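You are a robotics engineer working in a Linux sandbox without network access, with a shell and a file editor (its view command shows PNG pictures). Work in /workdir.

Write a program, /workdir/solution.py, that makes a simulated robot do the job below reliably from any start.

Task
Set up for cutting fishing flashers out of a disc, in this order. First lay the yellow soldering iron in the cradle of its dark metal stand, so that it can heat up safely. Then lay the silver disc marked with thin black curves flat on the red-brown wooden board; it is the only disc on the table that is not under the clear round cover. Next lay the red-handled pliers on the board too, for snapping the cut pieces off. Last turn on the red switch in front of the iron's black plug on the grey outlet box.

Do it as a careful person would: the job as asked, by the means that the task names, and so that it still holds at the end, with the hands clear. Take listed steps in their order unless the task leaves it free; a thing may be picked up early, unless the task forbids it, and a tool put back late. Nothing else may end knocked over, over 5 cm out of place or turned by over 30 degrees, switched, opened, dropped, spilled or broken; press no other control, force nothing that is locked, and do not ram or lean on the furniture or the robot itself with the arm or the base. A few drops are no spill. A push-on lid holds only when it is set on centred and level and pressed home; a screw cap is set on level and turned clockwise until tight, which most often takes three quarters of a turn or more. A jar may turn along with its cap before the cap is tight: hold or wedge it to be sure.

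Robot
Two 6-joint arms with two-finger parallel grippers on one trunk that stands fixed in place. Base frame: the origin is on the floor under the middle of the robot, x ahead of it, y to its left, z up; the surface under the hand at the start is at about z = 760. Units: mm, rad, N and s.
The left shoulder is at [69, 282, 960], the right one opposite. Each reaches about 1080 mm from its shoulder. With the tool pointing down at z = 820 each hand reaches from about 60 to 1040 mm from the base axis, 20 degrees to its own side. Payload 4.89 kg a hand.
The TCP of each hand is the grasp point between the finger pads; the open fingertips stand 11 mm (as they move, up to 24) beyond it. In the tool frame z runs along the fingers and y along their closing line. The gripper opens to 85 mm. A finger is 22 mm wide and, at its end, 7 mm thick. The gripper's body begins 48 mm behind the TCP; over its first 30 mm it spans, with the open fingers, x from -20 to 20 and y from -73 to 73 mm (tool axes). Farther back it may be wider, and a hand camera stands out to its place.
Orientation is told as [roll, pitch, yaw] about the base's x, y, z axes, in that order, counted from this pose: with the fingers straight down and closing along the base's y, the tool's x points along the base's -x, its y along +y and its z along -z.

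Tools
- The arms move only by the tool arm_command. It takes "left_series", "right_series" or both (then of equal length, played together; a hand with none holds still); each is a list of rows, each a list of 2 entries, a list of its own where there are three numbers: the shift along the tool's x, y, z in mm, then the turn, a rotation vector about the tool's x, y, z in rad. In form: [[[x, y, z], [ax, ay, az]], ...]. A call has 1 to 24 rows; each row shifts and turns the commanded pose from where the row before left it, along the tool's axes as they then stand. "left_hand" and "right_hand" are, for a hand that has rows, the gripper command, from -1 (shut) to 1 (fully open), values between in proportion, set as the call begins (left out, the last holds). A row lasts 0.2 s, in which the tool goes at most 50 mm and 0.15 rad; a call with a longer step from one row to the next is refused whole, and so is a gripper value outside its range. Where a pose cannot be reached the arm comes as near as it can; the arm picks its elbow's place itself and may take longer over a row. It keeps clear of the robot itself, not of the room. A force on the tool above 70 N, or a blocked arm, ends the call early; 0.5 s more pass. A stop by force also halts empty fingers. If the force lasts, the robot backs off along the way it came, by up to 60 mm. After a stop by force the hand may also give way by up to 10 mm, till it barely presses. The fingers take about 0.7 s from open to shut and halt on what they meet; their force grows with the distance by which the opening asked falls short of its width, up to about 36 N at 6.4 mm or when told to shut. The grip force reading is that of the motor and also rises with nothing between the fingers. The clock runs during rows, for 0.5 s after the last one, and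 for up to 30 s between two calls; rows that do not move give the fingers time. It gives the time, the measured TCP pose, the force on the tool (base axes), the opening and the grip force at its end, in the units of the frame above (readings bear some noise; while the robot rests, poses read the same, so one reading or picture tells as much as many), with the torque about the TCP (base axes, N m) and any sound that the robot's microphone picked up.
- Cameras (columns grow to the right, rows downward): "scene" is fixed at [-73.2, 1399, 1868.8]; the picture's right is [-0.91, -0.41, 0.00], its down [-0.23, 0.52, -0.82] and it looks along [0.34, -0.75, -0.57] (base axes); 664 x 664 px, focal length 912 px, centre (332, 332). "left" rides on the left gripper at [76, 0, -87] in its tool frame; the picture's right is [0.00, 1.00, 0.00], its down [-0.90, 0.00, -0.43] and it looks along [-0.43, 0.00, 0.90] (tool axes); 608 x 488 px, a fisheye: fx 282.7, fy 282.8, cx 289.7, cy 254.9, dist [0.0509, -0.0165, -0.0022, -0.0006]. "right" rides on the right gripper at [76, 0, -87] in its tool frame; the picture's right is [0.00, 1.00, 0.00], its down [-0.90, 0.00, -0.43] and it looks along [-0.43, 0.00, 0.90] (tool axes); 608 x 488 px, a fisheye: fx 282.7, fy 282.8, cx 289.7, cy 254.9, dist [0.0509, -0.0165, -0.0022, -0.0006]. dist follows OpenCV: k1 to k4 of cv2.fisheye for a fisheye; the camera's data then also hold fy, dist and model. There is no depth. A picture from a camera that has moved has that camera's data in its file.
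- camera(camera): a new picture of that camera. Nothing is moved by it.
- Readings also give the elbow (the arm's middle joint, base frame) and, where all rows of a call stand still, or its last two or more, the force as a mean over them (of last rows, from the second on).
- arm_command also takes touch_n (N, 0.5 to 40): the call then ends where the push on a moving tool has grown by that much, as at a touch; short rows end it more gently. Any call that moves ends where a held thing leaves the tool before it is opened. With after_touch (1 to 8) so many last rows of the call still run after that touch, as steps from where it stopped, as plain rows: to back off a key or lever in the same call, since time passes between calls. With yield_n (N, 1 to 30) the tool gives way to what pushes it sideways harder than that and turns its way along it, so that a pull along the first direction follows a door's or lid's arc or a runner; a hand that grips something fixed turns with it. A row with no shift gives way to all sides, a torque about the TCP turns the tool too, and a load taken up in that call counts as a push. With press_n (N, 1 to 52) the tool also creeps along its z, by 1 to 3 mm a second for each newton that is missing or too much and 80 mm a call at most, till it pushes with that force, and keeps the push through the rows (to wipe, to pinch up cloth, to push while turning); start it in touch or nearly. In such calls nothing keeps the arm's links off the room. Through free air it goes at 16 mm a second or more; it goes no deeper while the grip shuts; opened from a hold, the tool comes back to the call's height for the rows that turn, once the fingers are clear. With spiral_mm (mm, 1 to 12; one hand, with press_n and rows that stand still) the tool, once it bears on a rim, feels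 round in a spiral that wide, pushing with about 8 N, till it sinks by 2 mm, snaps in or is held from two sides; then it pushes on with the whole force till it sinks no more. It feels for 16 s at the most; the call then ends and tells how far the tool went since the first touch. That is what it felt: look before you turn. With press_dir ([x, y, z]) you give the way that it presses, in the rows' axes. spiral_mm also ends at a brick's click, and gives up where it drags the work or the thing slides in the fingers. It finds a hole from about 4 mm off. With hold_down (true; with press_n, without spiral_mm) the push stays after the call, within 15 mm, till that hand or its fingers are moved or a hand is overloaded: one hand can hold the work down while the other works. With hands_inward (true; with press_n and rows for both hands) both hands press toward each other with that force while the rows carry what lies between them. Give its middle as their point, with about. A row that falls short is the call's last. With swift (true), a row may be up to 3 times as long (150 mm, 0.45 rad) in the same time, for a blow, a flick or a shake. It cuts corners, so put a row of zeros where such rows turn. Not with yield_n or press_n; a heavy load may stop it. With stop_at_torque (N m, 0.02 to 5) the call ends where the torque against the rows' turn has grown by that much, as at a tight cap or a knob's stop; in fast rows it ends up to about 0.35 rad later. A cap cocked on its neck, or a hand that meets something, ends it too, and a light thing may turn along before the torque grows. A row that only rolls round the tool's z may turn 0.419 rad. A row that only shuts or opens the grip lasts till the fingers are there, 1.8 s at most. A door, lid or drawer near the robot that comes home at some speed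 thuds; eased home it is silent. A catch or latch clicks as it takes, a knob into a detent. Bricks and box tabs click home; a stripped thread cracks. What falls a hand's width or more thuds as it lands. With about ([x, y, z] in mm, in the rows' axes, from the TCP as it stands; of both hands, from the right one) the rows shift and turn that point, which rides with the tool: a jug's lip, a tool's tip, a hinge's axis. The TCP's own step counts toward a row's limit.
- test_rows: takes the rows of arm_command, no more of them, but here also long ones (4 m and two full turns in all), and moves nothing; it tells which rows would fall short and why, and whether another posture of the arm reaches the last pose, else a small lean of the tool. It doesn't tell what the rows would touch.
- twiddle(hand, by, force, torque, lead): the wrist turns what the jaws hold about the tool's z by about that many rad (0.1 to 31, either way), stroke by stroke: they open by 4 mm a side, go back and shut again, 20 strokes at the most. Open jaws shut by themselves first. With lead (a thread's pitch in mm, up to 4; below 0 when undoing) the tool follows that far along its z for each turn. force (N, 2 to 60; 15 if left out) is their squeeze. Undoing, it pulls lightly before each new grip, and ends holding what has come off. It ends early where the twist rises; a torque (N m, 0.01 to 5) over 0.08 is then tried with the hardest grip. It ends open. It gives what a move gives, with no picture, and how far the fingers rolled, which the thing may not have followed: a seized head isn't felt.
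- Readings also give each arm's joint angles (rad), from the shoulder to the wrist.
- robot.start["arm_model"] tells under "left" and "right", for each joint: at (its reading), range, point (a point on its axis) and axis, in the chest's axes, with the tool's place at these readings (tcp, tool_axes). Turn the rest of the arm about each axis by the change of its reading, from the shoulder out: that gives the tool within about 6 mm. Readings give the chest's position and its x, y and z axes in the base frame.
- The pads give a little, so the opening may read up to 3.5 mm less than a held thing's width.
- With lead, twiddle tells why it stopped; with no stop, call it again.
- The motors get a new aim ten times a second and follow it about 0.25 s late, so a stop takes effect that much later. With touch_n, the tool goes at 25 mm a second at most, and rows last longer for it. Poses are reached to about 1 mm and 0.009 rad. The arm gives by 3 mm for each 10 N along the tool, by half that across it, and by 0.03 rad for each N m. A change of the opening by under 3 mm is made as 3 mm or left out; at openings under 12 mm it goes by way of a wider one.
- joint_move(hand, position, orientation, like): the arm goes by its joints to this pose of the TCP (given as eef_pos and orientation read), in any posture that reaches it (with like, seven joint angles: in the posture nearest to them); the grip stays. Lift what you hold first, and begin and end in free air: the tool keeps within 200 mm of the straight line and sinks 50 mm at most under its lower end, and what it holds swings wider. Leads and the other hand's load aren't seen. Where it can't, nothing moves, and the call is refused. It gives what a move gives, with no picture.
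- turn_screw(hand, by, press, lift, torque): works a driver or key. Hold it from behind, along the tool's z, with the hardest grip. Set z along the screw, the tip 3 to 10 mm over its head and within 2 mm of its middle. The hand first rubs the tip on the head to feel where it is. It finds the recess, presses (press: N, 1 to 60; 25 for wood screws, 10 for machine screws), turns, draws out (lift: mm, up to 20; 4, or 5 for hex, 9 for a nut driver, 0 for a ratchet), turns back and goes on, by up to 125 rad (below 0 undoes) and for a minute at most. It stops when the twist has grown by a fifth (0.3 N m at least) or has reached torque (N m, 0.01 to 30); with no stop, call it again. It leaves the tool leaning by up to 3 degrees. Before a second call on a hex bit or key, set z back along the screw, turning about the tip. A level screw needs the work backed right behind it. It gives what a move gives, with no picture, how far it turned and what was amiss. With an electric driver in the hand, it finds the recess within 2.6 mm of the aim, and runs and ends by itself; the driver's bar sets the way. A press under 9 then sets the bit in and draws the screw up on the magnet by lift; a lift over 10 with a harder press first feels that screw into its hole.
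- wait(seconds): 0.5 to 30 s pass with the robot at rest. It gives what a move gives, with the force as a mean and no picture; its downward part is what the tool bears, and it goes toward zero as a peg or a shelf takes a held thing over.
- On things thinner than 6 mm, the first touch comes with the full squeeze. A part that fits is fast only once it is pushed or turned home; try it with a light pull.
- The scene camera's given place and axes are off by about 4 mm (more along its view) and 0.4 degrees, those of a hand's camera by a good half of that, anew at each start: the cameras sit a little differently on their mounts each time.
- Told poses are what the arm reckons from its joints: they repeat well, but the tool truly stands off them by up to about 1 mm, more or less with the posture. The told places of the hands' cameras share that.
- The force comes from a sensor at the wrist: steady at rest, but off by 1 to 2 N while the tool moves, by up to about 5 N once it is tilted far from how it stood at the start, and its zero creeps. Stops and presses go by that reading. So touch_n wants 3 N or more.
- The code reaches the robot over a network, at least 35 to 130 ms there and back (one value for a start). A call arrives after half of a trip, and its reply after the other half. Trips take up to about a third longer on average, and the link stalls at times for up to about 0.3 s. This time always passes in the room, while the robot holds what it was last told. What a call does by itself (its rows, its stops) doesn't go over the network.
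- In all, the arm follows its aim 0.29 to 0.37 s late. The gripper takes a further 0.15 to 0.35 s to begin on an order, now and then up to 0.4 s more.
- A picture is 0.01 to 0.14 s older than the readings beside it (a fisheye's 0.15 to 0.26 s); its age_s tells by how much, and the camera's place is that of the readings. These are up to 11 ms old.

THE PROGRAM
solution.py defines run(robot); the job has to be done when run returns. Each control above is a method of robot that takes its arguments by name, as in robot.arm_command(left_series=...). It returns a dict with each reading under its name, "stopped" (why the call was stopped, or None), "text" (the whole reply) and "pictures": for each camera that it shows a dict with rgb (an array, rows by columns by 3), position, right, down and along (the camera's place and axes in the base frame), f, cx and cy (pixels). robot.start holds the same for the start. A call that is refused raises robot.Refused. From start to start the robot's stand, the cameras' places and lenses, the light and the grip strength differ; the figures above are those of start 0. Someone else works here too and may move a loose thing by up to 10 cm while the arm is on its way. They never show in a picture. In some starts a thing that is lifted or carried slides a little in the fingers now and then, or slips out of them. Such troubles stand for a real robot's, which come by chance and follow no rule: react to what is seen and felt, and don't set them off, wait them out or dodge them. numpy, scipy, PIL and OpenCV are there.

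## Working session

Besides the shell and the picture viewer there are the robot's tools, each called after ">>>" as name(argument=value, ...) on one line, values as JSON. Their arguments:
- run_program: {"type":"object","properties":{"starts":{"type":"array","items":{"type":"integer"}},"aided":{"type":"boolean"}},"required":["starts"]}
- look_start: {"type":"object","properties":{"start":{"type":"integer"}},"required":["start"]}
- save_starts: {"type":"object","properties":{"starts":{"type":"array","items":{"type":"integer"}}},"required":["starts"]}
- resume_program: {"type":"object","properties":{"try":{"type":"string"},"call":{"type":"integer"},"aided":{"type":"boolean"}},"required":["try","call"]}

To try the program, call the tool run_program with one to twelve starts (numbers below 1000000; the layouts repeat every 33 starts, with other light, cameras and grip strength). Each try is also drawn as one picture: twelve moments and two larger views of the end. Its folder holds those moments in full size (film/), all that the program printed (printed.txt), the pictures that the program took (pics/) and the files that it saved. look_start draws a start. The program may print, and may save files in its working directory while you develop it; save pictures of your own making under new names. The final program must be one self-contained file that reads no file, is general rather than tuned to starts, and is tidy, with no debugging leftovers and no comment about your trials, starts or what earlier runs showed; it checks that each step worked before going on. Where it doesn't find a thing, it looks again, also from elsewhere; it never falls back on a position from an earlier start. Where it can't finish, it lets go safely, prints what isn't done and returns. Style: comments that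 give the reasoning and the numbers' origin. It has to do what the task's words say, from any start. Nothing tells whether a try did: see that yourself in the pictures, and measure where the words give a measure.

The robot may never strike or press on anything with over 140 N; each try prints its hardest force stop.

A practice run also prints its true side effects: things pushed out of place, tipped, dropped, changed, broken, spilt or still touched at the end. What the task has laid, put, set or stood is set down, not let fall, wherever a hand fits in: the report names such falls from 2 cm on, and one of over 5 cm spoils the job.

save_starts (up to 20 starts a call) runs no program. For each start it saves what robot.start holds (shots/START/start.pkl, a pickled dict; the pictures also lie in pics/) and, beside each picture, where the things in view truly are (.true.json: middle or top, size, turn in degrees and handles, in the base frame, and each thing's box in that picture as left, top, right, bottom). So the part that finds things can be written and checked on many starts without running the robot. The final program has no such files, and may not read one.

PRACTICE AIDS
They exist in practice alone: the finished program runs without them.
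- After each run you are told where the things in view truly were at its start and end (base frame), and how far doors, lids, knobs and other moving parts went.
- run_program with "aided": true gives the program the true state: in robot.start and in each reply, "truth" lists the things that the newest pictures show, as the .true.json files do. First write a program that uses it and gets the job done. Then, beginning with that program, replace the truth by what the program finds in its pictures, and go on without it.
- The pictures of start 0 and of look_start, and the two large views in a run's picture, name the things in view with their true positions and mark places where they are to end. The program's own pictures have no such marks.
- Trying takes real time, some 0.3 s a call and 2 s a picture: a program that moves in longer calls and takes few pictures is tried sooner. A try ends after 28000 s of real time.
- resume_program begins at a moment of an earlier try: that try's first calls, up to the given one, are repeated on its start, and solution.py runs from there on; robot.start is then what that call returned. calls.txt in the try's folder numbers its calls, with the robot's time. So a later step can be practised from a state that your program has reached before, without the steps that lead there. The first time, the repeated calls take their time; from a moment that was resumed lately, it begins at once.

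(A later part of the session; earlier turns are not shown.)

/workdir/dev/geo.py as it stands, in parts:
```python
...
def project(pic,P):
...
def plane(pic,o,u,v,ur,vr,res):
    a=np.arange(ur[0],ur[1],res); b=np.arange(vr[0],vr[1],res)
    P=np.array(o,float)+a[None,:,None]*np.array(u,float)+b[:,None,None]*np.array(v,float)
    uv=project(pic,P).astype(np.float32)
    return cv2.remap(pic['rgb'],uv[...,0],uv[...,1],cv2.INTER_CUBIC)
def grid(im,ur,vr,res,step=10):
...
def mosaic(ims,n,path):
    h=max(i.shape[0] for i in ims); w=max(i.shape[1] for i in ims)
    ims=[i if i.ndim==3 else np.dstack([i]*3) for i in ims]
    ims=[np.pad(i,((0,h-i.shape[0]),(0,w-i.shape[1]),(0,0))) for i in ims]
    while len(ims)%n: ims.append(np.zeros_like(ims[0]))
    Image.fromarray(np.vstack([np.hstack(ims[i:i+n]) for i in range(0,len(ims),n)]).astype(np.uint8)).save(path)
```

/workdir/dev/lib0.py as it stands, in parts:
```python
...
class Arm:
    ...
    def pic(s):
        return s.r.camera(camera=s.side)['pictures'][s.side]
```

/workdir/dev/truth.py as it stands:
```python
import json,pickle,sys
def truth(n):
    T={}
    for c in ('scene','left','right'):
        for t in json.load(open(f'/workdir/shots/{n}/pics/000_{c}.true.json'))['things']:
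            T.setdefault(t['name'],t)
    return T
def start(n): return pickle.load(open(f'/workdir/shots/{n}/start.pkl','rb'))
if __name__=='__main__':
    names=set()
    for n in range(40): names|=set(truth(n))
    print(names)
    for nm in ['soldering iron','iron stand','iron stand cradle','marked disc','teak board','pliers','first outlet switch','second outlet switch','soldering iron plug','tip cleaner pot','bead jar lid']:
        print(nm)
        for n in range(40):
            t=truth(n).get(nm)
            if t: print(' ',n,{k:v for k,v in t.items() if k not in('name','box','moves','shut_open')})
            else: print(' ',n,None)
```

View /workdir/start0/pics/000_scene.png

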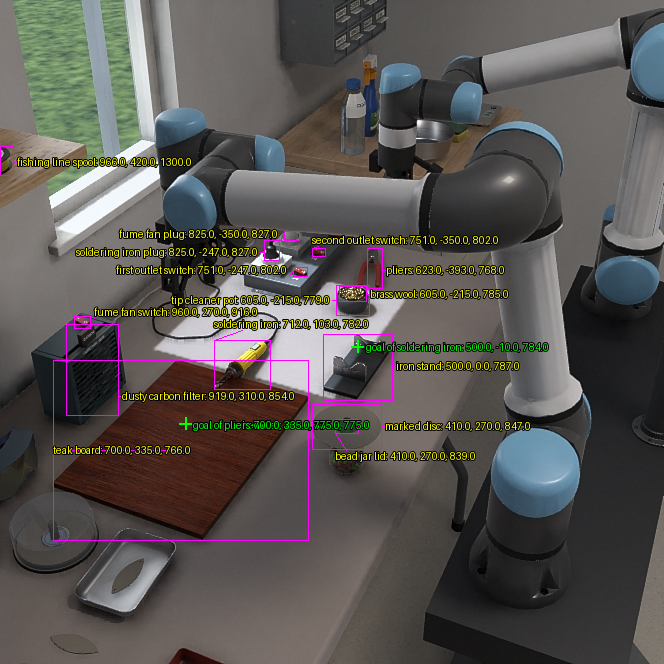

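```bash
cd /workdir && cat > /tmp/a.py <<'E'
import sys; sys.path.insert(0,'dev')
from geo import *; import pickle
P=pickle.load(open('runs/008_start6/P.pkl','rb'))
print(P.keys())
mosaic([P[k]['rgb'] for k in ['svL','svR','stand','iron0','disc0','pl0']],3,'out/a.png')
print({k:(v if k not in('rgb','truth') else '') for k,v in P['svL'].items()})
for t in P['svL']['truth']+P['svR']['truth']: print({k:v for k,v in t.items() if k!='box'})
from truth import *
s=start(0); print(s.keys()); print(s['arm_model'])
E
python3 /tmp/a.py
```

```text
dict_keys(['svL', 'svR', 'stand', 'iron0', 'iron0b', 'iron2', 'iron3', 'iron5', 'disc0', 'disc1', 'disc4', 'disc5', 'disc6', 'disc11', 'pl0', 'pl1', 'pl2', 'pl5', 'sw0'])
{'position': array([ 619.5,  259.9, 1199.5]), 'right': array([-8.0e-04,  1.0e+00, -2.6e-03]), 'down': array([0.9708, 0.0013, 0.2398]), 'along': array([ 0.2398, -0.0024, -0.9708]), 'f': 282.7, 'cx': 289.7, 'cy': 254.9, 'fy': 282.8, 'dist': array([ 0.0509, -0.0165, -0.0022, -0.0006]), 'model': 'fisheye', 'age_s': 0.256, 'rgb': '', 'truth': '', 'tcp': (array([ 677.2,  259.9, 1099.3]), array([[-9.79867419e-01, -7.98595062e-04, -1.99647701e-01],
       [ 0.00000000e+00,  9.99992000e-01, -3.99998933e-03],
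       [ 1.99649298e-01, -3.91945922e-03, -9.79859580e-01]]), 85.1)}
{'name': 'soldering iron', 'centre': [712.0, 53.0, 782.0], 'size': [224.0, 37.0, 37.0], 'yaw': -90.0, 'tilt': 7, 'foot_top_z': [749.0, 814.0]}
{'name': 'iron stand cradle', 'top': [500.0, -60.0, 784.0], 'size': [190.0, 60.0], 'yaw': -90.0}
{'name': 'marked disc', 'centre': [410.0, 220.0, 847.0], 'size': [120.0, 120.0, 1.0], 'yaw': -90.0, 'tilt': 0, 'foot_top_z': [846.0, 848.0]}
{'name': 'teak board', 'centre': [700.0, 285.0, 766.0], 'size': [400.0, 300.0, 12.0], 'yaw': -90.0, 'tilt': 0, 'foot_top_z': [760.0, 772.0]}
{'name': 'pliers', 'centre': [623.0, -443.0, 768.0], 'size': [173.0, 40.0, 16.0], 'yaw': -72.0, 'tilt': 1, 'foot_top_z': [758.0, 777.0], 'handles': [[618.0, -403.0, 767.0]]}
{'name': 'first outlet switch', 'centre': [751.0, -297.0, 802.0], 'moves': 'turns', 'axis': [0.0, 1.0, 0.0], 'pivot': [752.0, -297.0, 799.0], 'now': -14.0, 'shut_open': [-14.0, 14.0]}
{'name': 'brass wool', 'centre': [605.0, -265.0, 785.0], 'size': [60.0, 60.0, 43.0], 'yaw': -70.0, 'tilt': 0, 'foot_top_z': [764.0, 807.0]}
{'name': 'tip cleaner pot', 'centre': [605.0, -265.0, 779.0], 'size': [74.0, 72.0, 38.0], 'yaw': -70.0, 'tilt': 0, 'foot_top_z': [760.0, 798.0]}
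{'name': 'soldering iron plug', 'centre': [825.0, -297.0, 827.0], 'size': [36.0, 36.0, 57.0], 'yaw': -90.0, 'tilt': 0, 'foot_top_z': [798.0, 855.0]}
{'name': 'second outlet switch', 'centre': [751.0, -400.0, 802.0], 'moves': 'turns', 'axis': [0.0, 1.0, 0.0], 'pivot': [752.0, -400.0, 799.0], 'now': -14.0, 'shut_open': [-14.0, 14.0]}
{'name': 'fume fan switch', 'centre': [960.0, 220.0, 916.0], 'moves': 'turns', 'axis': [0.0, 1.0, 0.0], 'pivot': [961.0, 220.0, 913.0], 'now': -14.0, 'shut_open': [-14.0, 14.0]}
{'name': 'dusty carbon filter', 'centre': [919.0, 260.0, 854.0], 'size': [124.0, 10.0, 160.0], 'yaw': -90.0, 'tilt': 0, 'foot_top_z': [774.0, 934.0]}
{'name': 'iron stand', 'centre': [500.0, -50.0, 787.0], 'size': [190.0, 75.0, 54.0], 'yaw': -90.0, 'tilt': 0, 'foot_top_z': [760.0, 814.0]}
{'name': 'fume fan plug', 'centre': [825.0, -400.0, 827.0], 'size': [36.0, 36.0, 57.0], 'yaw': -90.0, 'tilt': 0, 'foot_top_z': [798.0, 855.0]}
{'name': 'bead jar lid', 'centre': [410.0, 220.0, 839.0], 'size': [53.0, 52.0, 14.0], 'yaw': -90.0, 'tilt': 0, 'foot_top_z': [832.0, 846.0]}
{'name': 'fume fan', 'centre': [948.0, 260.0, 835.0], 'size': [150.0, 85.0, 150.0], 'yaw': -90.0, 'tilt': 0, 'foot_top_z': [760.0, 910.0]}
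{'name': 'soldering iron', 'centre': [712.0, 53.0, 782.0], 'size': [224.0, 37.0, 37.0], 'yaw': -90.0, 'tilt': 7, 'foot_top_z': [749.0, 814.0]}
{'name': 'iron stand cradle', 'top': [500.0, -60.0, 784.0], 'size': [190.0, 60.0], 'yaw': -90.0}
{'name': 'marked disc', 'centre': [410.0, 220.0, 847.0], 'size': [120.0, 120.0, 1.0], 'yaw': -90.0, 'tilt': 0, 'foot_top_z': [846.0, 848.0]}
{'name': 'teak board', 'centre': [700.0, 285.0, 766.0], 'size': [400.0, 300.0, 12.0], 'yaw': -90.0, 'tilt': 0, 'foot_top_z': [760.0, 772.0]}
{'name': 'pliers', 'centre': [623.0, -443.0, 768.0], 'size': [173.0, 40.0, 16.0], 'yaw': -72.0, 'tilt': 1, 'foot_top_z': [758.0, 777.0], 'handles': [[618.0, -403.0, 767.0]]}
{'name': 'first outlet switch', 'centre': [751.0, -297.0, 802.0], 'moves': 'turns', 'axis': [0.0, 1.0, 0.0], 'pivot': [752.0, -297.0, 799.0], 'now': -14.0, 'shut_open': [-14.0, 14.0]}
{'name': 'soldering iron plug', 'centre': [825.0, -297.0, 827.0], 'size': [36.0, 36.0, 57.0], 'yaw': -90.0, 'tilt': 0, 'foot_top_z': [798.0, 855.0]}
{'name': 'fume fan plug', 'centre': [825.0, -400.0, 827.0], 'size': [36.0, 36.0, 57.0], 'yaw': -90.0, 'tilt': 0, 'foot_top_z': [798.0, 855.0]}
{'name': 'second outlet switch', 'centre': [751.0, -400.0, 802.0], 'moves': 'turns', 'axis': [0.0, 1.0, 0.0], 'pivot': [752.0, -400.0, 799.0], 'now': -14.0, 'shut_open': [-14.0, 14.0]}
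{'name': 'brass wool', 'centre': [605.0, -265.0, 785.0], 'size': [60.0, 60.0, 43.0], 'yaw': -70.0, 'tilt': 0, 'foot_top_z': [764.0, 807.0]}
{'name': 'fume fan switch', 'centre': [960.0, 220.0, 916.0], 'moves': 'turns', 'axis': [0.0, 1.0, 0.0], 'pivot': [961.0, 220.0, 913.0], 'now': -14.0, 'shut_open': [-14.0, 14.0]}
{'name': 'tip cleaner pot', 'centre': [605.0, -265.0, 779.0], 'size': [74.0, 72.0, 38.0], 'yaw': -70.0, 'tilt': 0, 'foot_top_z': [760.0, 798.0]}
{'name': 'dusty carbon filter', 'centre': [919.0, 260.0, 854.0], 'size': [124.0, 10.0, 160.0], 'yaw': -90.0, 'tilt': 0, 'foot_top_z': [774.0, 934.0]}
{'name': 'bead jar lid', 'centre': [410.0, 220.0, 839.0], 'size': [53.0, 52.0, 14.0], 'yaw': -90.0, 'tilt': 0, 'foot_top_z': [832.0, 846.0]}
{'name': 'third outlet switch', 'centre': [751.0, -503.0, 802.0], 'moves': 'turns', 'axis': [0.0, 1.0, 0.0], 'pivot': [752.0, -503.0, 799.0], 'now': -14.0, 'shut_open': [-14.0, 14.0]}
{'name': 'fume fan', 'centre': [948.0, 260.0, 835.0], 'size': [150.0, 85.0, 150.0], 'yaw': -90.0, 'tilt': 0, 'foot_top_z': [760.0, 910.0]}
dict_keys(['stopped', 'text', 'clock', 'left_eef_pos', 'left_orientation', 'left_contact_force', 'left_torque', 'left_grip_width', 'left_grip_force', 'left_joint angles', 'left_elbow', 'right_eef_pos', 'right_orientation', 'right_contact_force', 'right_torque', 'right_grip_width', 'right_grip_force', 'right_joint angles', 'right_elbow', 'chest position', 'chest axes', 'pictures', 'arm_model'])
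{'left': {'at': [-0.06528, 0.23963, 0.0, 1.42698, 1.66679, 1.57062, -0.06597], 'range': [[-2.96706, 2.96706], [-1.65806, 1.95477], [0.0, 0.0], [0.03491, 2.86234], [-1.15192, 4.76475], [-2.96706, 2.96706], [-3.05433, 3.05433]], 'point': [[60.0, 420.0, 0.0], [69.0, 282.3, 0.0], [69.0, 282.3, 0.0], [161.1, 419.6, 412.8], [550.5, 445.1, 375.3], [558.8, 318.3, 375.3], [658.6, 324.8, 275.3]], 'axis': [[0.0, 0.0, -1.0], [-0.0653, 0.9979, 0.0], [0.0, 0.0, 0.0], [-0.0653, 0.9979, 0.0], [0.0653, -0.9979, 0.0], [0.9979, 0.0653, 0.0], [0.0, 0.0002, 1.0]], 'slides': [False, False, False, False, False, False, False], 'tcp': [658.6, 324.8, 133.2], 'tool_axes': [[-1.0, 0.0006, 0.0], [0.0006, 1.0, -0.0002], [0.0, -0.0002, -1.0]]}, 'right': {'at': [0.14277, 0.01641, 0.0, 1.87082, 1.88618, 1.5708, 0.14277], 'range': [[-2.96706, 2.96706], [-1.65806, 1.95477], [0.0, 0.0], [0.03491, 2.86234], [-1.15192, 4.76475], [-2.96706, 2.96706], [-3.05433, 3.05433]], 'point': [[60.0, -420.0, 0.0], [40.4, -283.4, 0.0], [40.4, -283.4, 0.0], [65.9, -412.1, 424.9], [434.7, -359.1, 303.0], [416.6, -233.4, 303.0], [515.5, -219.2, 202.9]], 'axis': [[0.0, 0.0, 1.0], [-0.1423, 0.9898, 0.0], [0.0, 0.0, 0.0], [-0.1423, 0.9898, 0.0], [0.1423, -0.9898, 0.0], [-0.9898, -0.1423, 0.001], [-0.001, -0.0001, -1.0]], 'slides': [False, False, False, False, False, False, False], 'tcp': [515.4, -219.2, 60.8], 'tool_axes': [[-1.0, 0.0001, 0.001], [0.0001, 1.0, -0.0001], [-0.001, -0.0001, -1.0]]}}
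```

View /workdir/out/a.png

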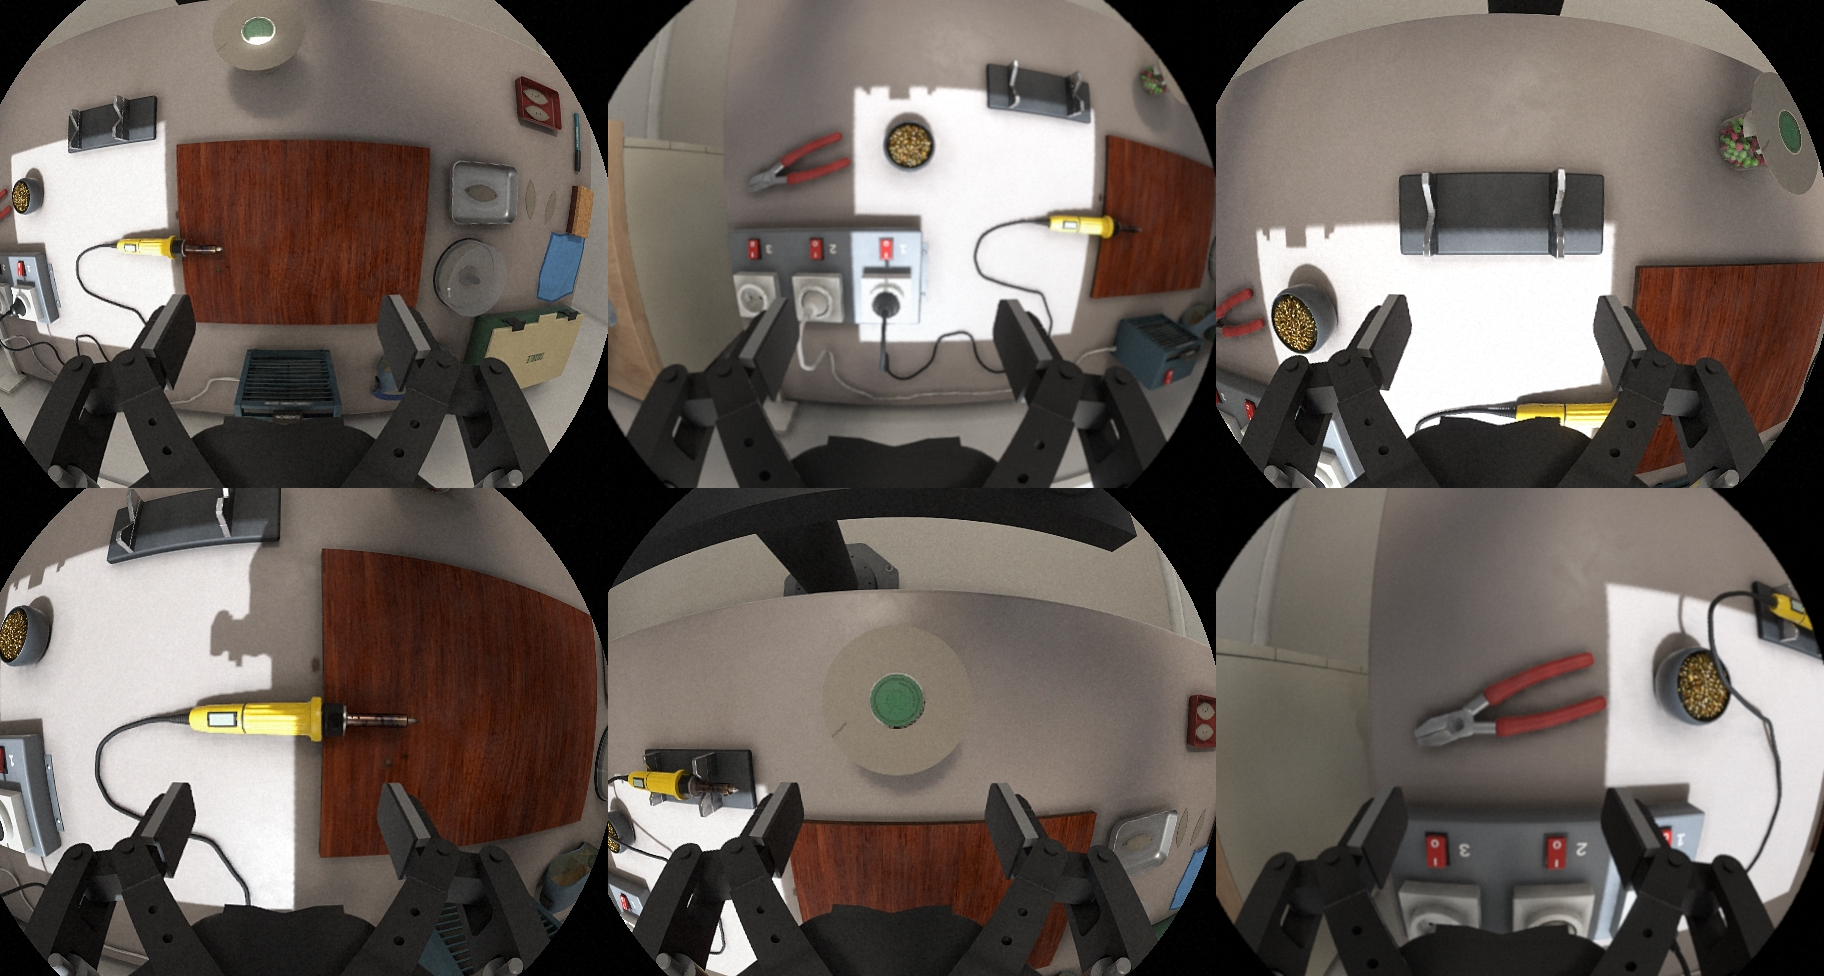

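```bash
cd /workdir && cat > /tmp/a.py <<'E'
import sys; sys.path.insert(0,'dev')
from geo import *; import pickle
P=pickle.load(open('runs/008_start7/P.pkl','rb'))
print(P.keys())
mosaic([P[k]['rgb'] for k in ['iron0b','iron2','iron3','disc1','disc4','disc11','pl1','pl2','sw0']],3,'out/a.png')
E
python3 /tmp/a.py
```

```text
dict_keys(['svL', 'svR', 'stand', 'iron0', 'iron0b', 'iron2', 'iron3', 'iron5', 'disc0', 'disc1', 'disc4', 'disc5', 'disc6', 'disc11', 'pl0', 'pl1', 'pl2', 'pl3', 'pl4', 'pl5', 'sw0'])
```

View /workdir/out/a.png

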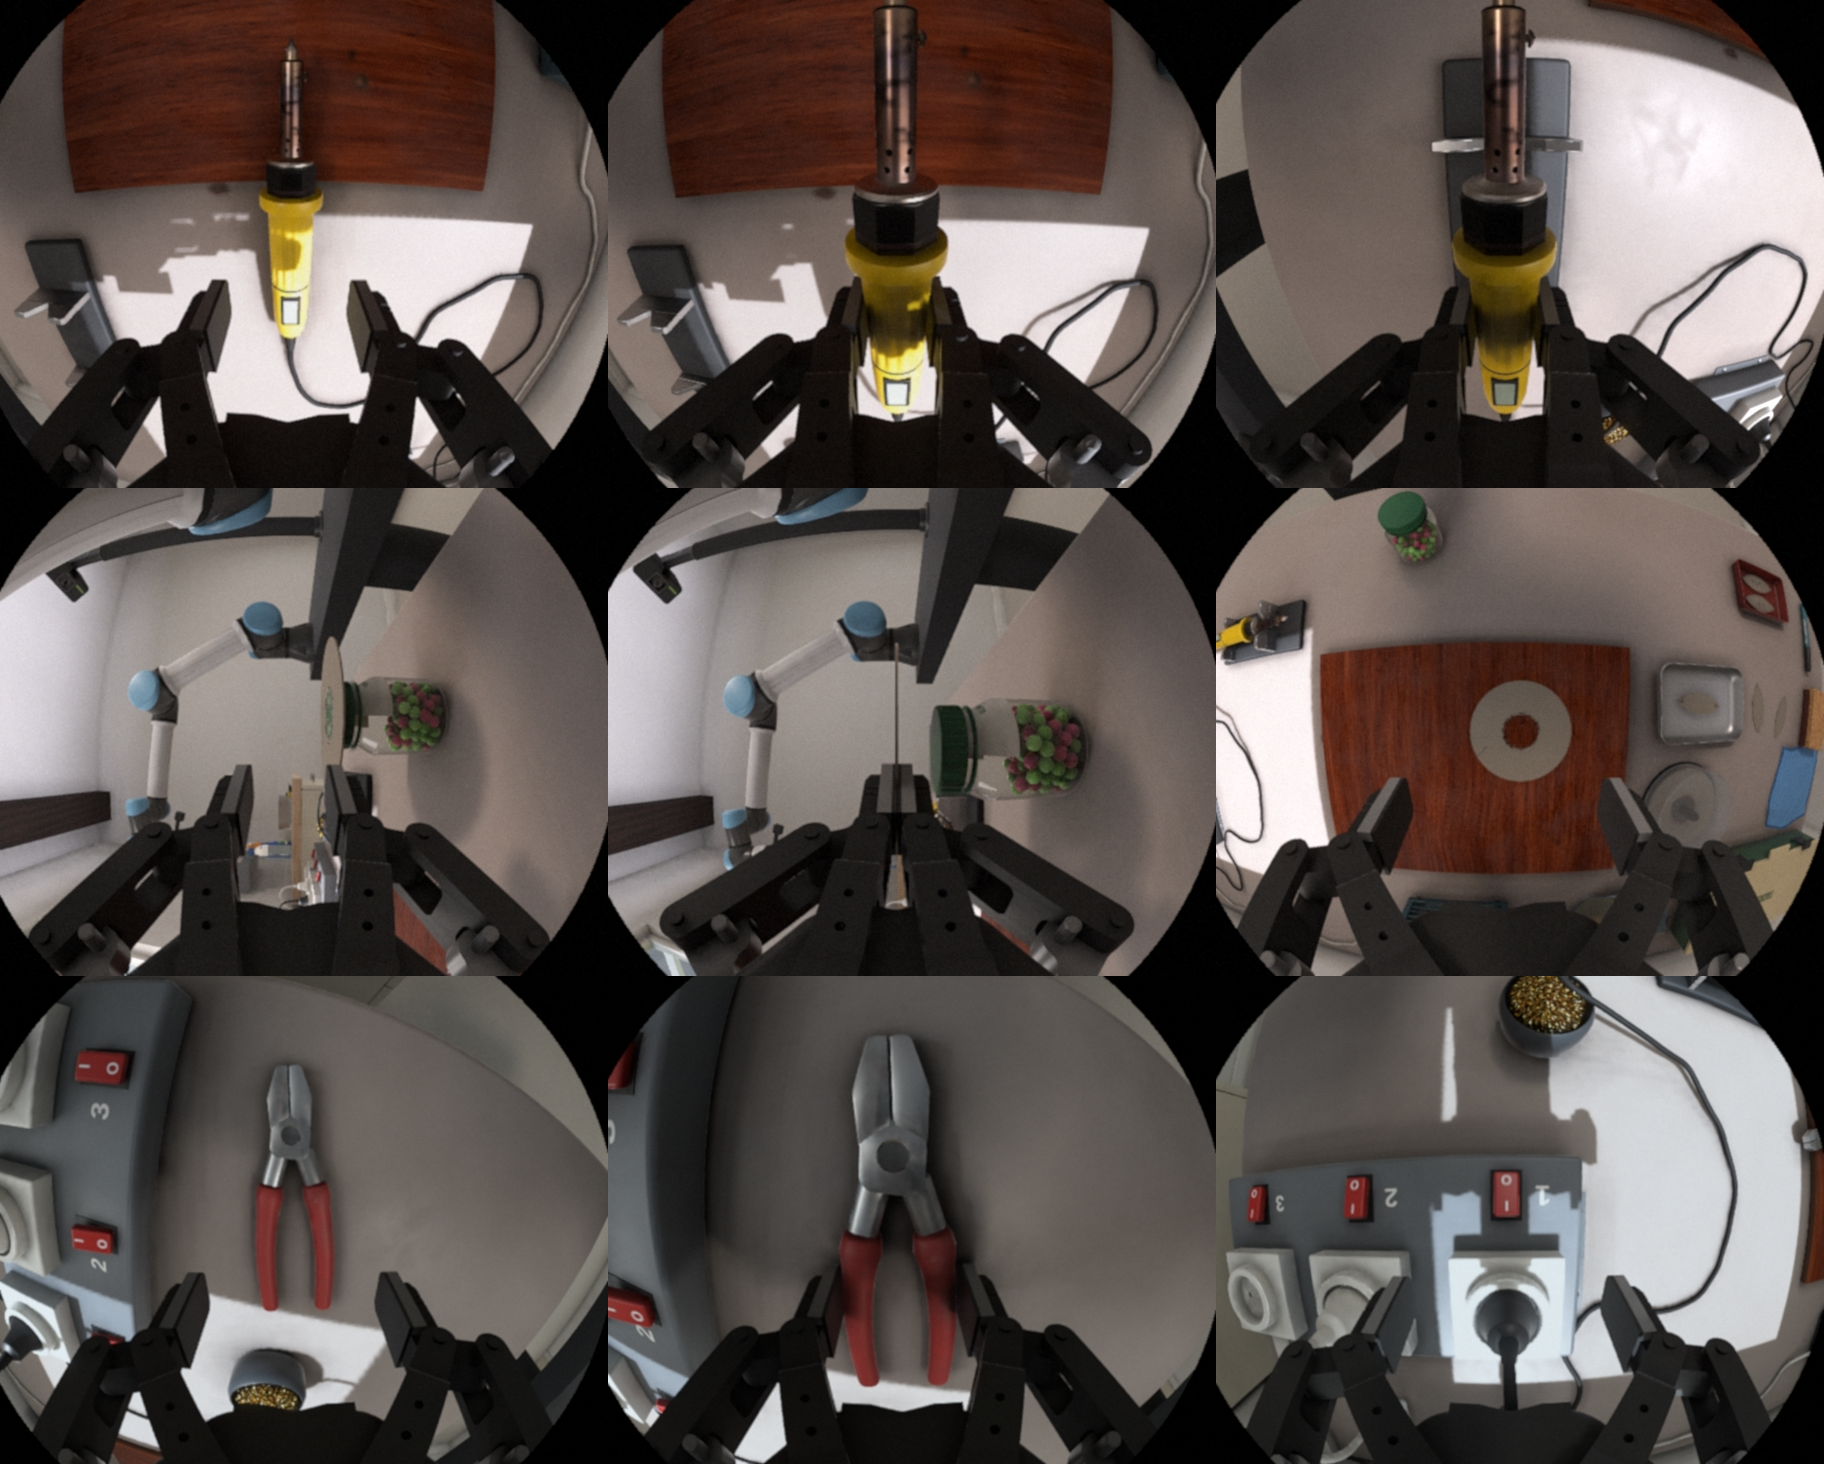

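```bash
cd /workdir && cat > dev/data.py <<'E'
import pickle,glob,numpy as np
OFF={0:(0,0),1:(-50,0),2:(50,-100),3:(100,-50),4:(50,-50),5:(0,100),6:(0,-50),7:(50,50),8:(0,50),9:(50,0),10:(0,0),11:(-50,0)}
def sets():
    for n in range(1,12):
        d='007_start1' if n==1 else f'008_start{n}'
        yield n,np.array([*OFF[n],0.]),pickle.load(open(f'/workdir/runs/{d}/P.pkl','rb'))
def T(pic,name):
    for t in pic['truth']:
        if t['name']==name: return t
E
cat > /tmp/a.py <<'E'
import sys; sys.path.insert(0,'dev')
from geo import *; from data import *
def col(pic,P,r=4):
    g=np.array([[a,b,0] for a in np.linspace(-r,r,5) for b in np.linspace(-r,r,5)])
    uv=project(pic,np.array(P)+g).round().astype(int)
    try: c=np.median(pic['rgb'][uv[:,1],uv[:,0]],0)
    except IndexError: return '-'
    return '%3d,%3d,%3d'%tuple(c)
print('n  table       board       yel_sun     lid         disc        tblL  | R: table   board  handle  rocker1 rocker2 box stand')
for n,o,P in sets():
    L=P['svL']; R=P['svR']; D=P['disc0']
    print(n,col(L,o+[480,380,760],10),col(L,o+[680,350,772],30),col(L,o+[712,90,790]),'|',col(D,o+[410,270,846]),col(D,o+[410,310,846]),col(D,o+[410,350,760]),'|',col(R,o+[520,-380,760]),col(R,o+[680,200,772],20),col(R,o+[634,-350,772],1),col(R,o+[751,-247,806],2),col(R,o+[751,-350,806],2),col(R,o+[751,-400,798]),col(R,o+[490,0,770]))
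E
python3 /tmp/a.py
```

```text
n  table       board       yel_sun     lid         disc        tblL  | R: table   board  handle  rocker1 rocker2 box stand
1 116,108,101  70, 31, 19 255,255,200 |  74,120, 85 143,132,117 141,130,116 | 131,115,107  82, 38, 25 127, 56, 52 251, 99, 91 163, 52, 47  94, 90, 89  62, 57, 56
2 132,115,103  85, 36, 20 255,255,207 |  59, 91, 61 119,103, 88 120,103, 89 | 115,107,105  90, 41, 28 107, 53, 49 250,104,104 160, 53, 51  97, 95, 98  64, 62, 61
3 110,100, 96  73, 31, 19 222,218,110 |  46, 84, 57 112,102, 92 113,102, 92 | 116,105, 98  71, 31, 19 124, 45, 40 238, 72, 67 142, 36, 32  51, 49, 46  53, 51, 51
4  92, 88, 86  75, 33, 20 240,244,183 |  61,100, 72 118,109, 97 116,107, 97 | 108,103,101  87, 43, 29 132, 53, 50 251, 89, 88 155, 48, 45  90, 92, 93  60, 60, 60
5 123,112,105  67, 30, 16 253,254,167 |  45, 79, 54 100, 92, 82  99, 91, 82 | 143,128,119  81, 38, 26 151, 63, 58 250, 94, 87 165, 54, 48  99, 97, 96  56, 53, 52
6 106, 98, 94  84, 37, 22 249,251,195 |  68,109, 76 132,121,106 131,119,106 | 112,105,102  82, 37, 24 129, 51, 48 246, 95, 91 155, 52, 48  90, 90, 92  65, 63, 63
7  98, 88, 84  79, 34, 20 247,243,204 |  55, 87, 61 115,102, 91 116,102, 92 | 120,112,107  69, 34, 22  88, 47, 44 215, 78, 75 131, 38, 34  79, 82, 84  47, 47, 48
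8 122,108,103  85, 36, 21 255,255,198 |  61, 98, 70 128,112,101 128,113,103 | 130,117,108  75, 34, 22 135, 52, 48 236, 87, 81 148, 53, 49  87, 86, 85  52, 50, 49
9  96, 88, 82  82, 34, 19 248,247,172 |  56, 91, 62 112,101, 86 110, 99, 86 | 160,142,131 109, 52, 34 134, 61, 55 252,108,100 193, 59, 53 116,113,110  74, 71, 68
10  99, 92, 90  75, 32, 18 255,251,180 |  59, 97, 68 118,108, 98 117,108, 99 | 111,105,104  72, 35, 24 116, 49, 48 230, 84, 84 138, 42, 40  84, 85, 90  51, 51, 52
11 117,104, 96  72, 30, 17 255,255,217 |  68,107, 74 134,119,103 132,118,103 | 111, 96, 88  74, 33, 20  82, 68, 62 228,104, 96 155, 80, 75  79, 76, 74  52, 48, 45
```

```bash
cd /workdir && cat > /tmp/b.py <<'E'
import sys; sys.path.insert(0,'dev')
from geo import *; from data import *
ims=[]
for n,o,P in sets():
    if n not in (1,7,10): continue
    t=T(P['pl1'],'pliers'); c=np.array(t['centre']); yw=np.radians(t['yaw']-2); e=np.array([np.cos(yw),np.sin(yw),0]); s=np.cross([0,0,1],e)
    c=c+s*7; c[2]=768
    ur,vr=(-100,100),(-45,45)
    ims.append(grid(plane(P['pl1'],c,e,-s,ur,vr,.25),ur,vr,.25))
    t=T(P['iron0b'],'soldering iron'); c=np.array(t['centre']); e=np.array([0,np.cos(.12),-np.sin(.12)]); s=np.array([1,0,0])
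    ur,vr=(-110,120),(-45,45)
    ims.append(grid(plane(P['iron0b'],c,e,s,ur,vr,.25),ur,vr,.25))
mosaic(ims,2,'out/a.png')
E
python3 /tmp/b.py
```

```text
(no output)
```

View /workdir/out/a.png

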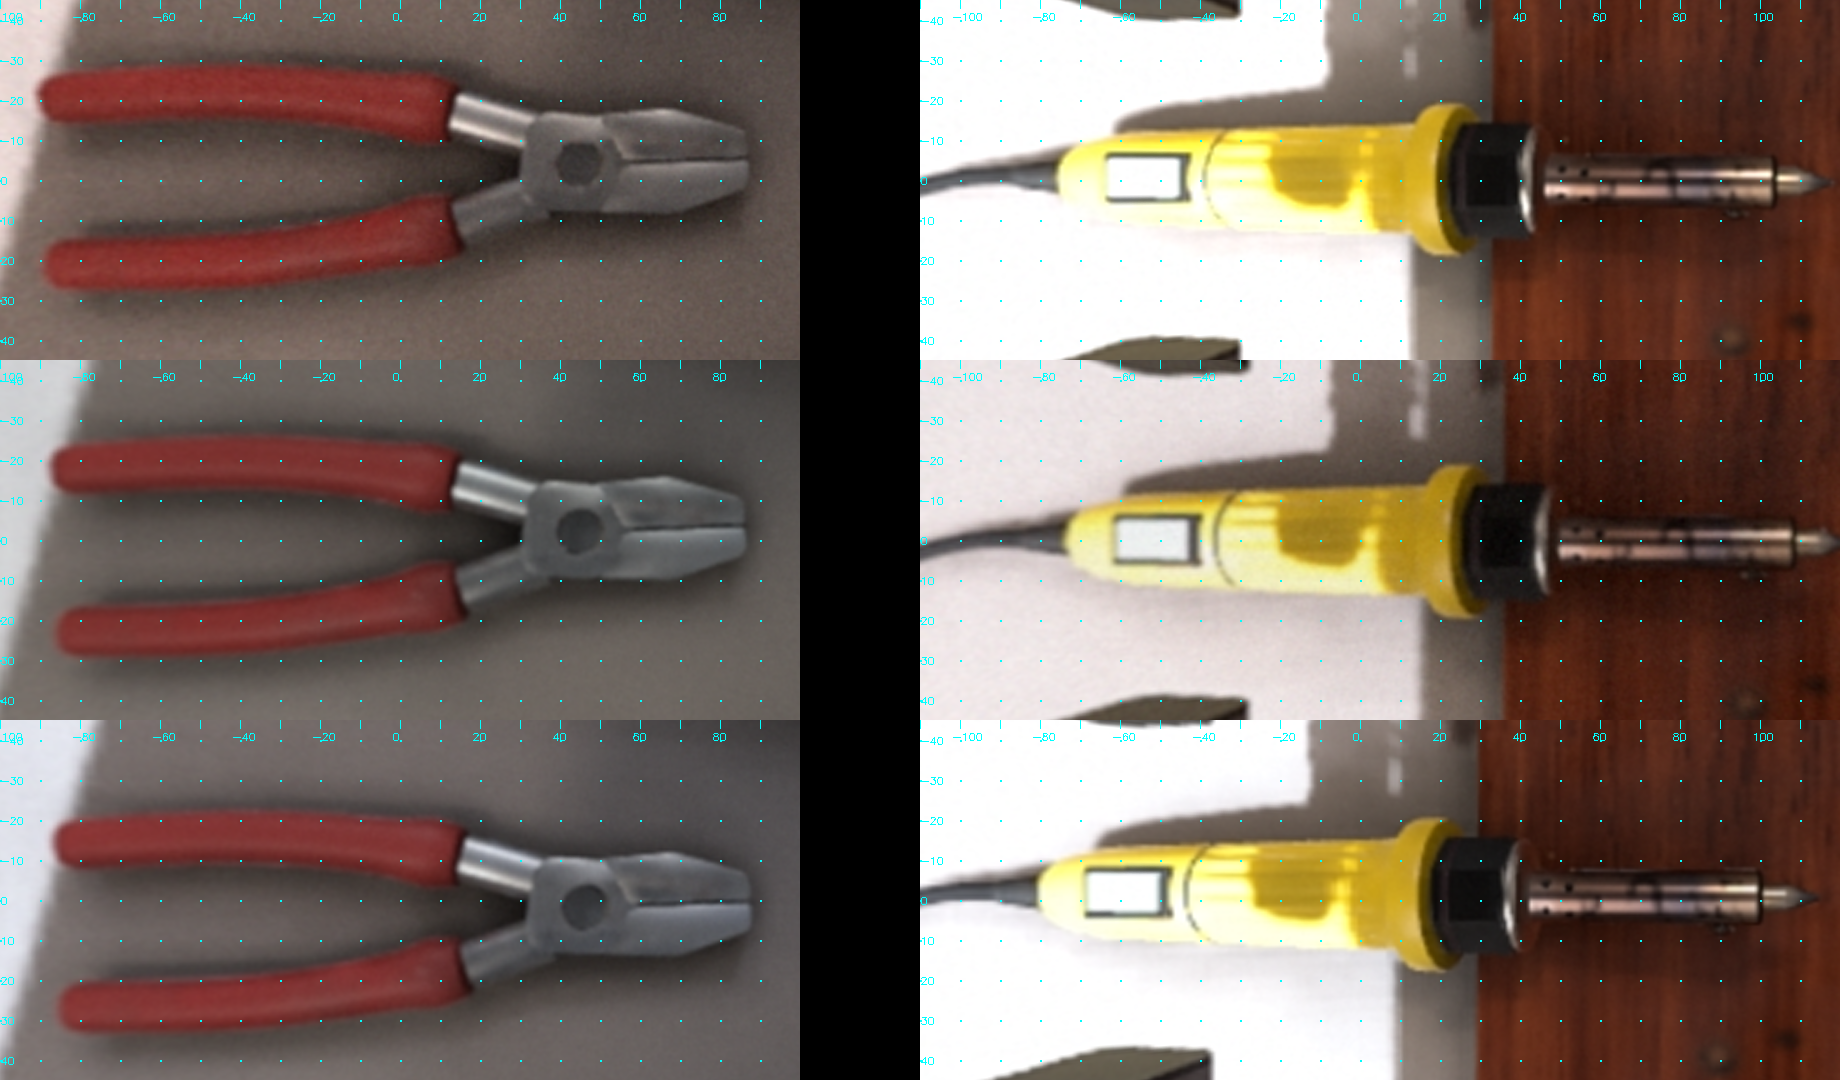

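```bash
cd /workdir && cat > solution.py <<'E'
def run(robot):
    for rows in ([[[-40,0,0],[0,0,0]]]*2, [[[-100,0,0],[0,0,0]]]*5, [[[0,0,0],[0,0,1.0]]]*4):
        r=robot.test_rows(left_series=rows)
        print({k:v for k,v in r.items() if not k.startswith(('left_','right_','chest'))})
    r=robot.arm_command(left_series=[[[0,0,10],[0,0,0]]]); print(list(r), r['pictures'].keys())
E
```

```text
(no output)
```

>>> run_program(starts=[0])

```text
start 0: the program ran to its end; ended at 1 s after 4 calls; force stops 0; side effects: none; picture: runs/009_start0/film.png
truly, at the start (base frame, mm): soldering iron middle [712.0, 103.0, 782.0], turned -90.0 degrees; iron stand cradle top [500.0, -10.0, 784.0], turned -90.0 degrees; marked disc middle [410.0, 270.0, 847.0], turned -90.0 degrees; teak board middle [700.0, 335.0, 766.0], turned -90.0 degrees; pliers middle [623.0, -393.0, 768.0], turned -72.0 degrees; first outlet switch middle [751.0, -247.0, 802.0], turned to -14.0 degrees (shut -14.0, open 14.0); brass wool middle [605.0, -215.0, 785.0], turned -70.0 degrees; tip cleaner pot middle [605.0, -215.0, 779.0], turned -70.0 degrees; iron stand middle [500.0, 0.0, 787.0], turned -90.0 degrees; second outlet switch middle [751.0, -350.0, 802.0], turned to -14.0 degrees (shut -14.0, open 14.0); fume fan switch middle [960.0, 270.0, 916.0], turned to -14.0 degrees (shut -14.0, open 14.0); bead jar lid middle [410.0, 270.0, 839.0], turned -90.0 degrees; dusty carbon filter middle [919.0, 310.0, 854.0], turned -90.0 degrees; soldering iron plug middle [825.0, -247.0, 827.0], turned -90.0 degrees; fishing line spool middle [966.0, 420.0, 1300.0], turned -71.0 degrees; fume fan plug middle [825.0, -350.0, 827.0], turned -90.0 degrees
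truly, at the end (base frame, mm): soldering iron middle [712.0, 103.0, 782.0], turned -90.0 degrees; iron stand cradle top [500.0, -10.0, 784.0], turned -90.0 degrees; marked disc middle [410.0, 270.0, 847.0], turned -90.0 degrees; teak board middle [700.0, 335.0, 766.0], turned -90.0 degrees; pliers middle [623.0, -393.0, 768.0], turned -72.0 degrees; first outlet switch middle [751.0, -247.0, 802.0], turned to -14.0 degrees (shut -14.0, open 14.0); brass wool middle [605.0, -215.0, 785.0], turned -70.0 degrees; tip cleaner pot middle [605.0, -215.0, 779.0], turned -70.0 degrees; iron stand middle [500.0, 0.0, 787.0], turned -90.0 degrees; second outlet switch middle [751.0, -350.0, 802.0], turned to -14.0 degrees (shut -14.0, open 14.0); fume fan switch middle [960.0, 270.0, 916.0], turned to -14.0 degrees (shut -14.0, open 14.0); bead jar lid middle [410.0, 270.0, 839.0], turned -90.0 degrees; dusty carbon filter middle [919.0, 310.0, 854.0], turned -90.0 degrees; soldering iron plug middle [825.0, -247.0, 827.0], turned -90.0 degrees; fume fan middle [948.0, 310.0, 835.0], turned -90.0 degrees; bead jar middle [410.0, 270.0, 801.0], turned -90.0 degrees
truly, parts that move: first outlet switch turns from -14 (shut) to 14 (open) degrees: -14 at the start, -14 to -14 on the way, -14 at the end; second outlet switch turns from -14 (shut) to 14 (open) degrees: -14 at the start, -14 to -14 on the way, -14 at the end; fume fan switch turns from -14 (shut) to 14 (open) degrees: -14 at the start, -14 to -14 on the way, -14 at the end
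{'stopped': None, 'text': 'every row is in reach', 'every row is in reach': '', 'pictures': {}}
{'stopped': None, 'text': 'left hand would fall short: row 3, 4, 5 (row 3: joint 3 at its end (1 is at the shoulder); short by 66.0 mm and 0.0 rad; no clear posture reaches the last pose from here)', 'left hand would fall short': 'row 3, 4, 5 (row 3: joint 3 at its end (1 is at the shoulder); short by 66.0 mm and 0.0 rad; no clear posture reaches the last pose from here)', 'pictures': {}}
{'stopped': None, 'text': 'left hand would fall short: row 4 (row 4: joint 6 at its end (1 is at the shoulder); short by 1.0 mm and 0.995 rad; another posture of the arm reaches the last pose)', 'left hand would fall short': 'row 4 (row 4: joint 6 at its end (1 is at the shoulder); short by 1.0 mm and 0.995 rad; another posture of the arm reaches the last pose)', 'pictures': {}}
['stopped', 'text', 'clock', 'left_eef_pos', 'left_orientation', 'left_contact_force', 'left_torque', 'left_grip_width', 'left_grip_force', 'left_joint angles', 'left_elbow', 'right_eef_pos', 'right_orientation', 'right_contact_force', 'right_torque', 'right_grip_width', 'right_grip_force', 'right_joint angles', 'right_elbow', "left joints allow a turn about the tool's z of", 'chest position', 'chest axes', 'pictures'] dict_keys([])
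```

```bash
cd /workdir
cat > /tmp/b.py <<'E'
import sys; sys.path.insert(0,'dev')
from geo import *; from data import *
ims=[]
for n,o,P in sets():
    if n not in (1,7): continue
    t=T(P['iron0b'],'soldering iron'); c=np.array(t['centre']); e=np.array([0,np.cos(.12),np.sin(.12)]); s=np.array([1,0,0])
    ur,vr=(-110,120),(-45,45)
    ims.append(grid(plane(P['iron0b'],c,e,s,ur,vr,.25),ur,vr,.25))
    ims.append(grid(plane(P['iron0'],c,e,s,ur,vr,.25),ur,vr,.25))
    ims.append(grid(plane(P['stand'],o+[500,0,770],[0,1,0],s,ur,vr,.25),ur,vr,.25))
    ur,vr=(-60,140),(-45,45)
    ims.append(grid(plane(P['sw0'],o+[751,-247,806],[1,0,0],[0,-1,0],ur,vr,.25),ur,vr,.25))
mosaic(ims,2,'out/a.png')
E
python3 /tmp/b.py
```

```text
(no output)
```

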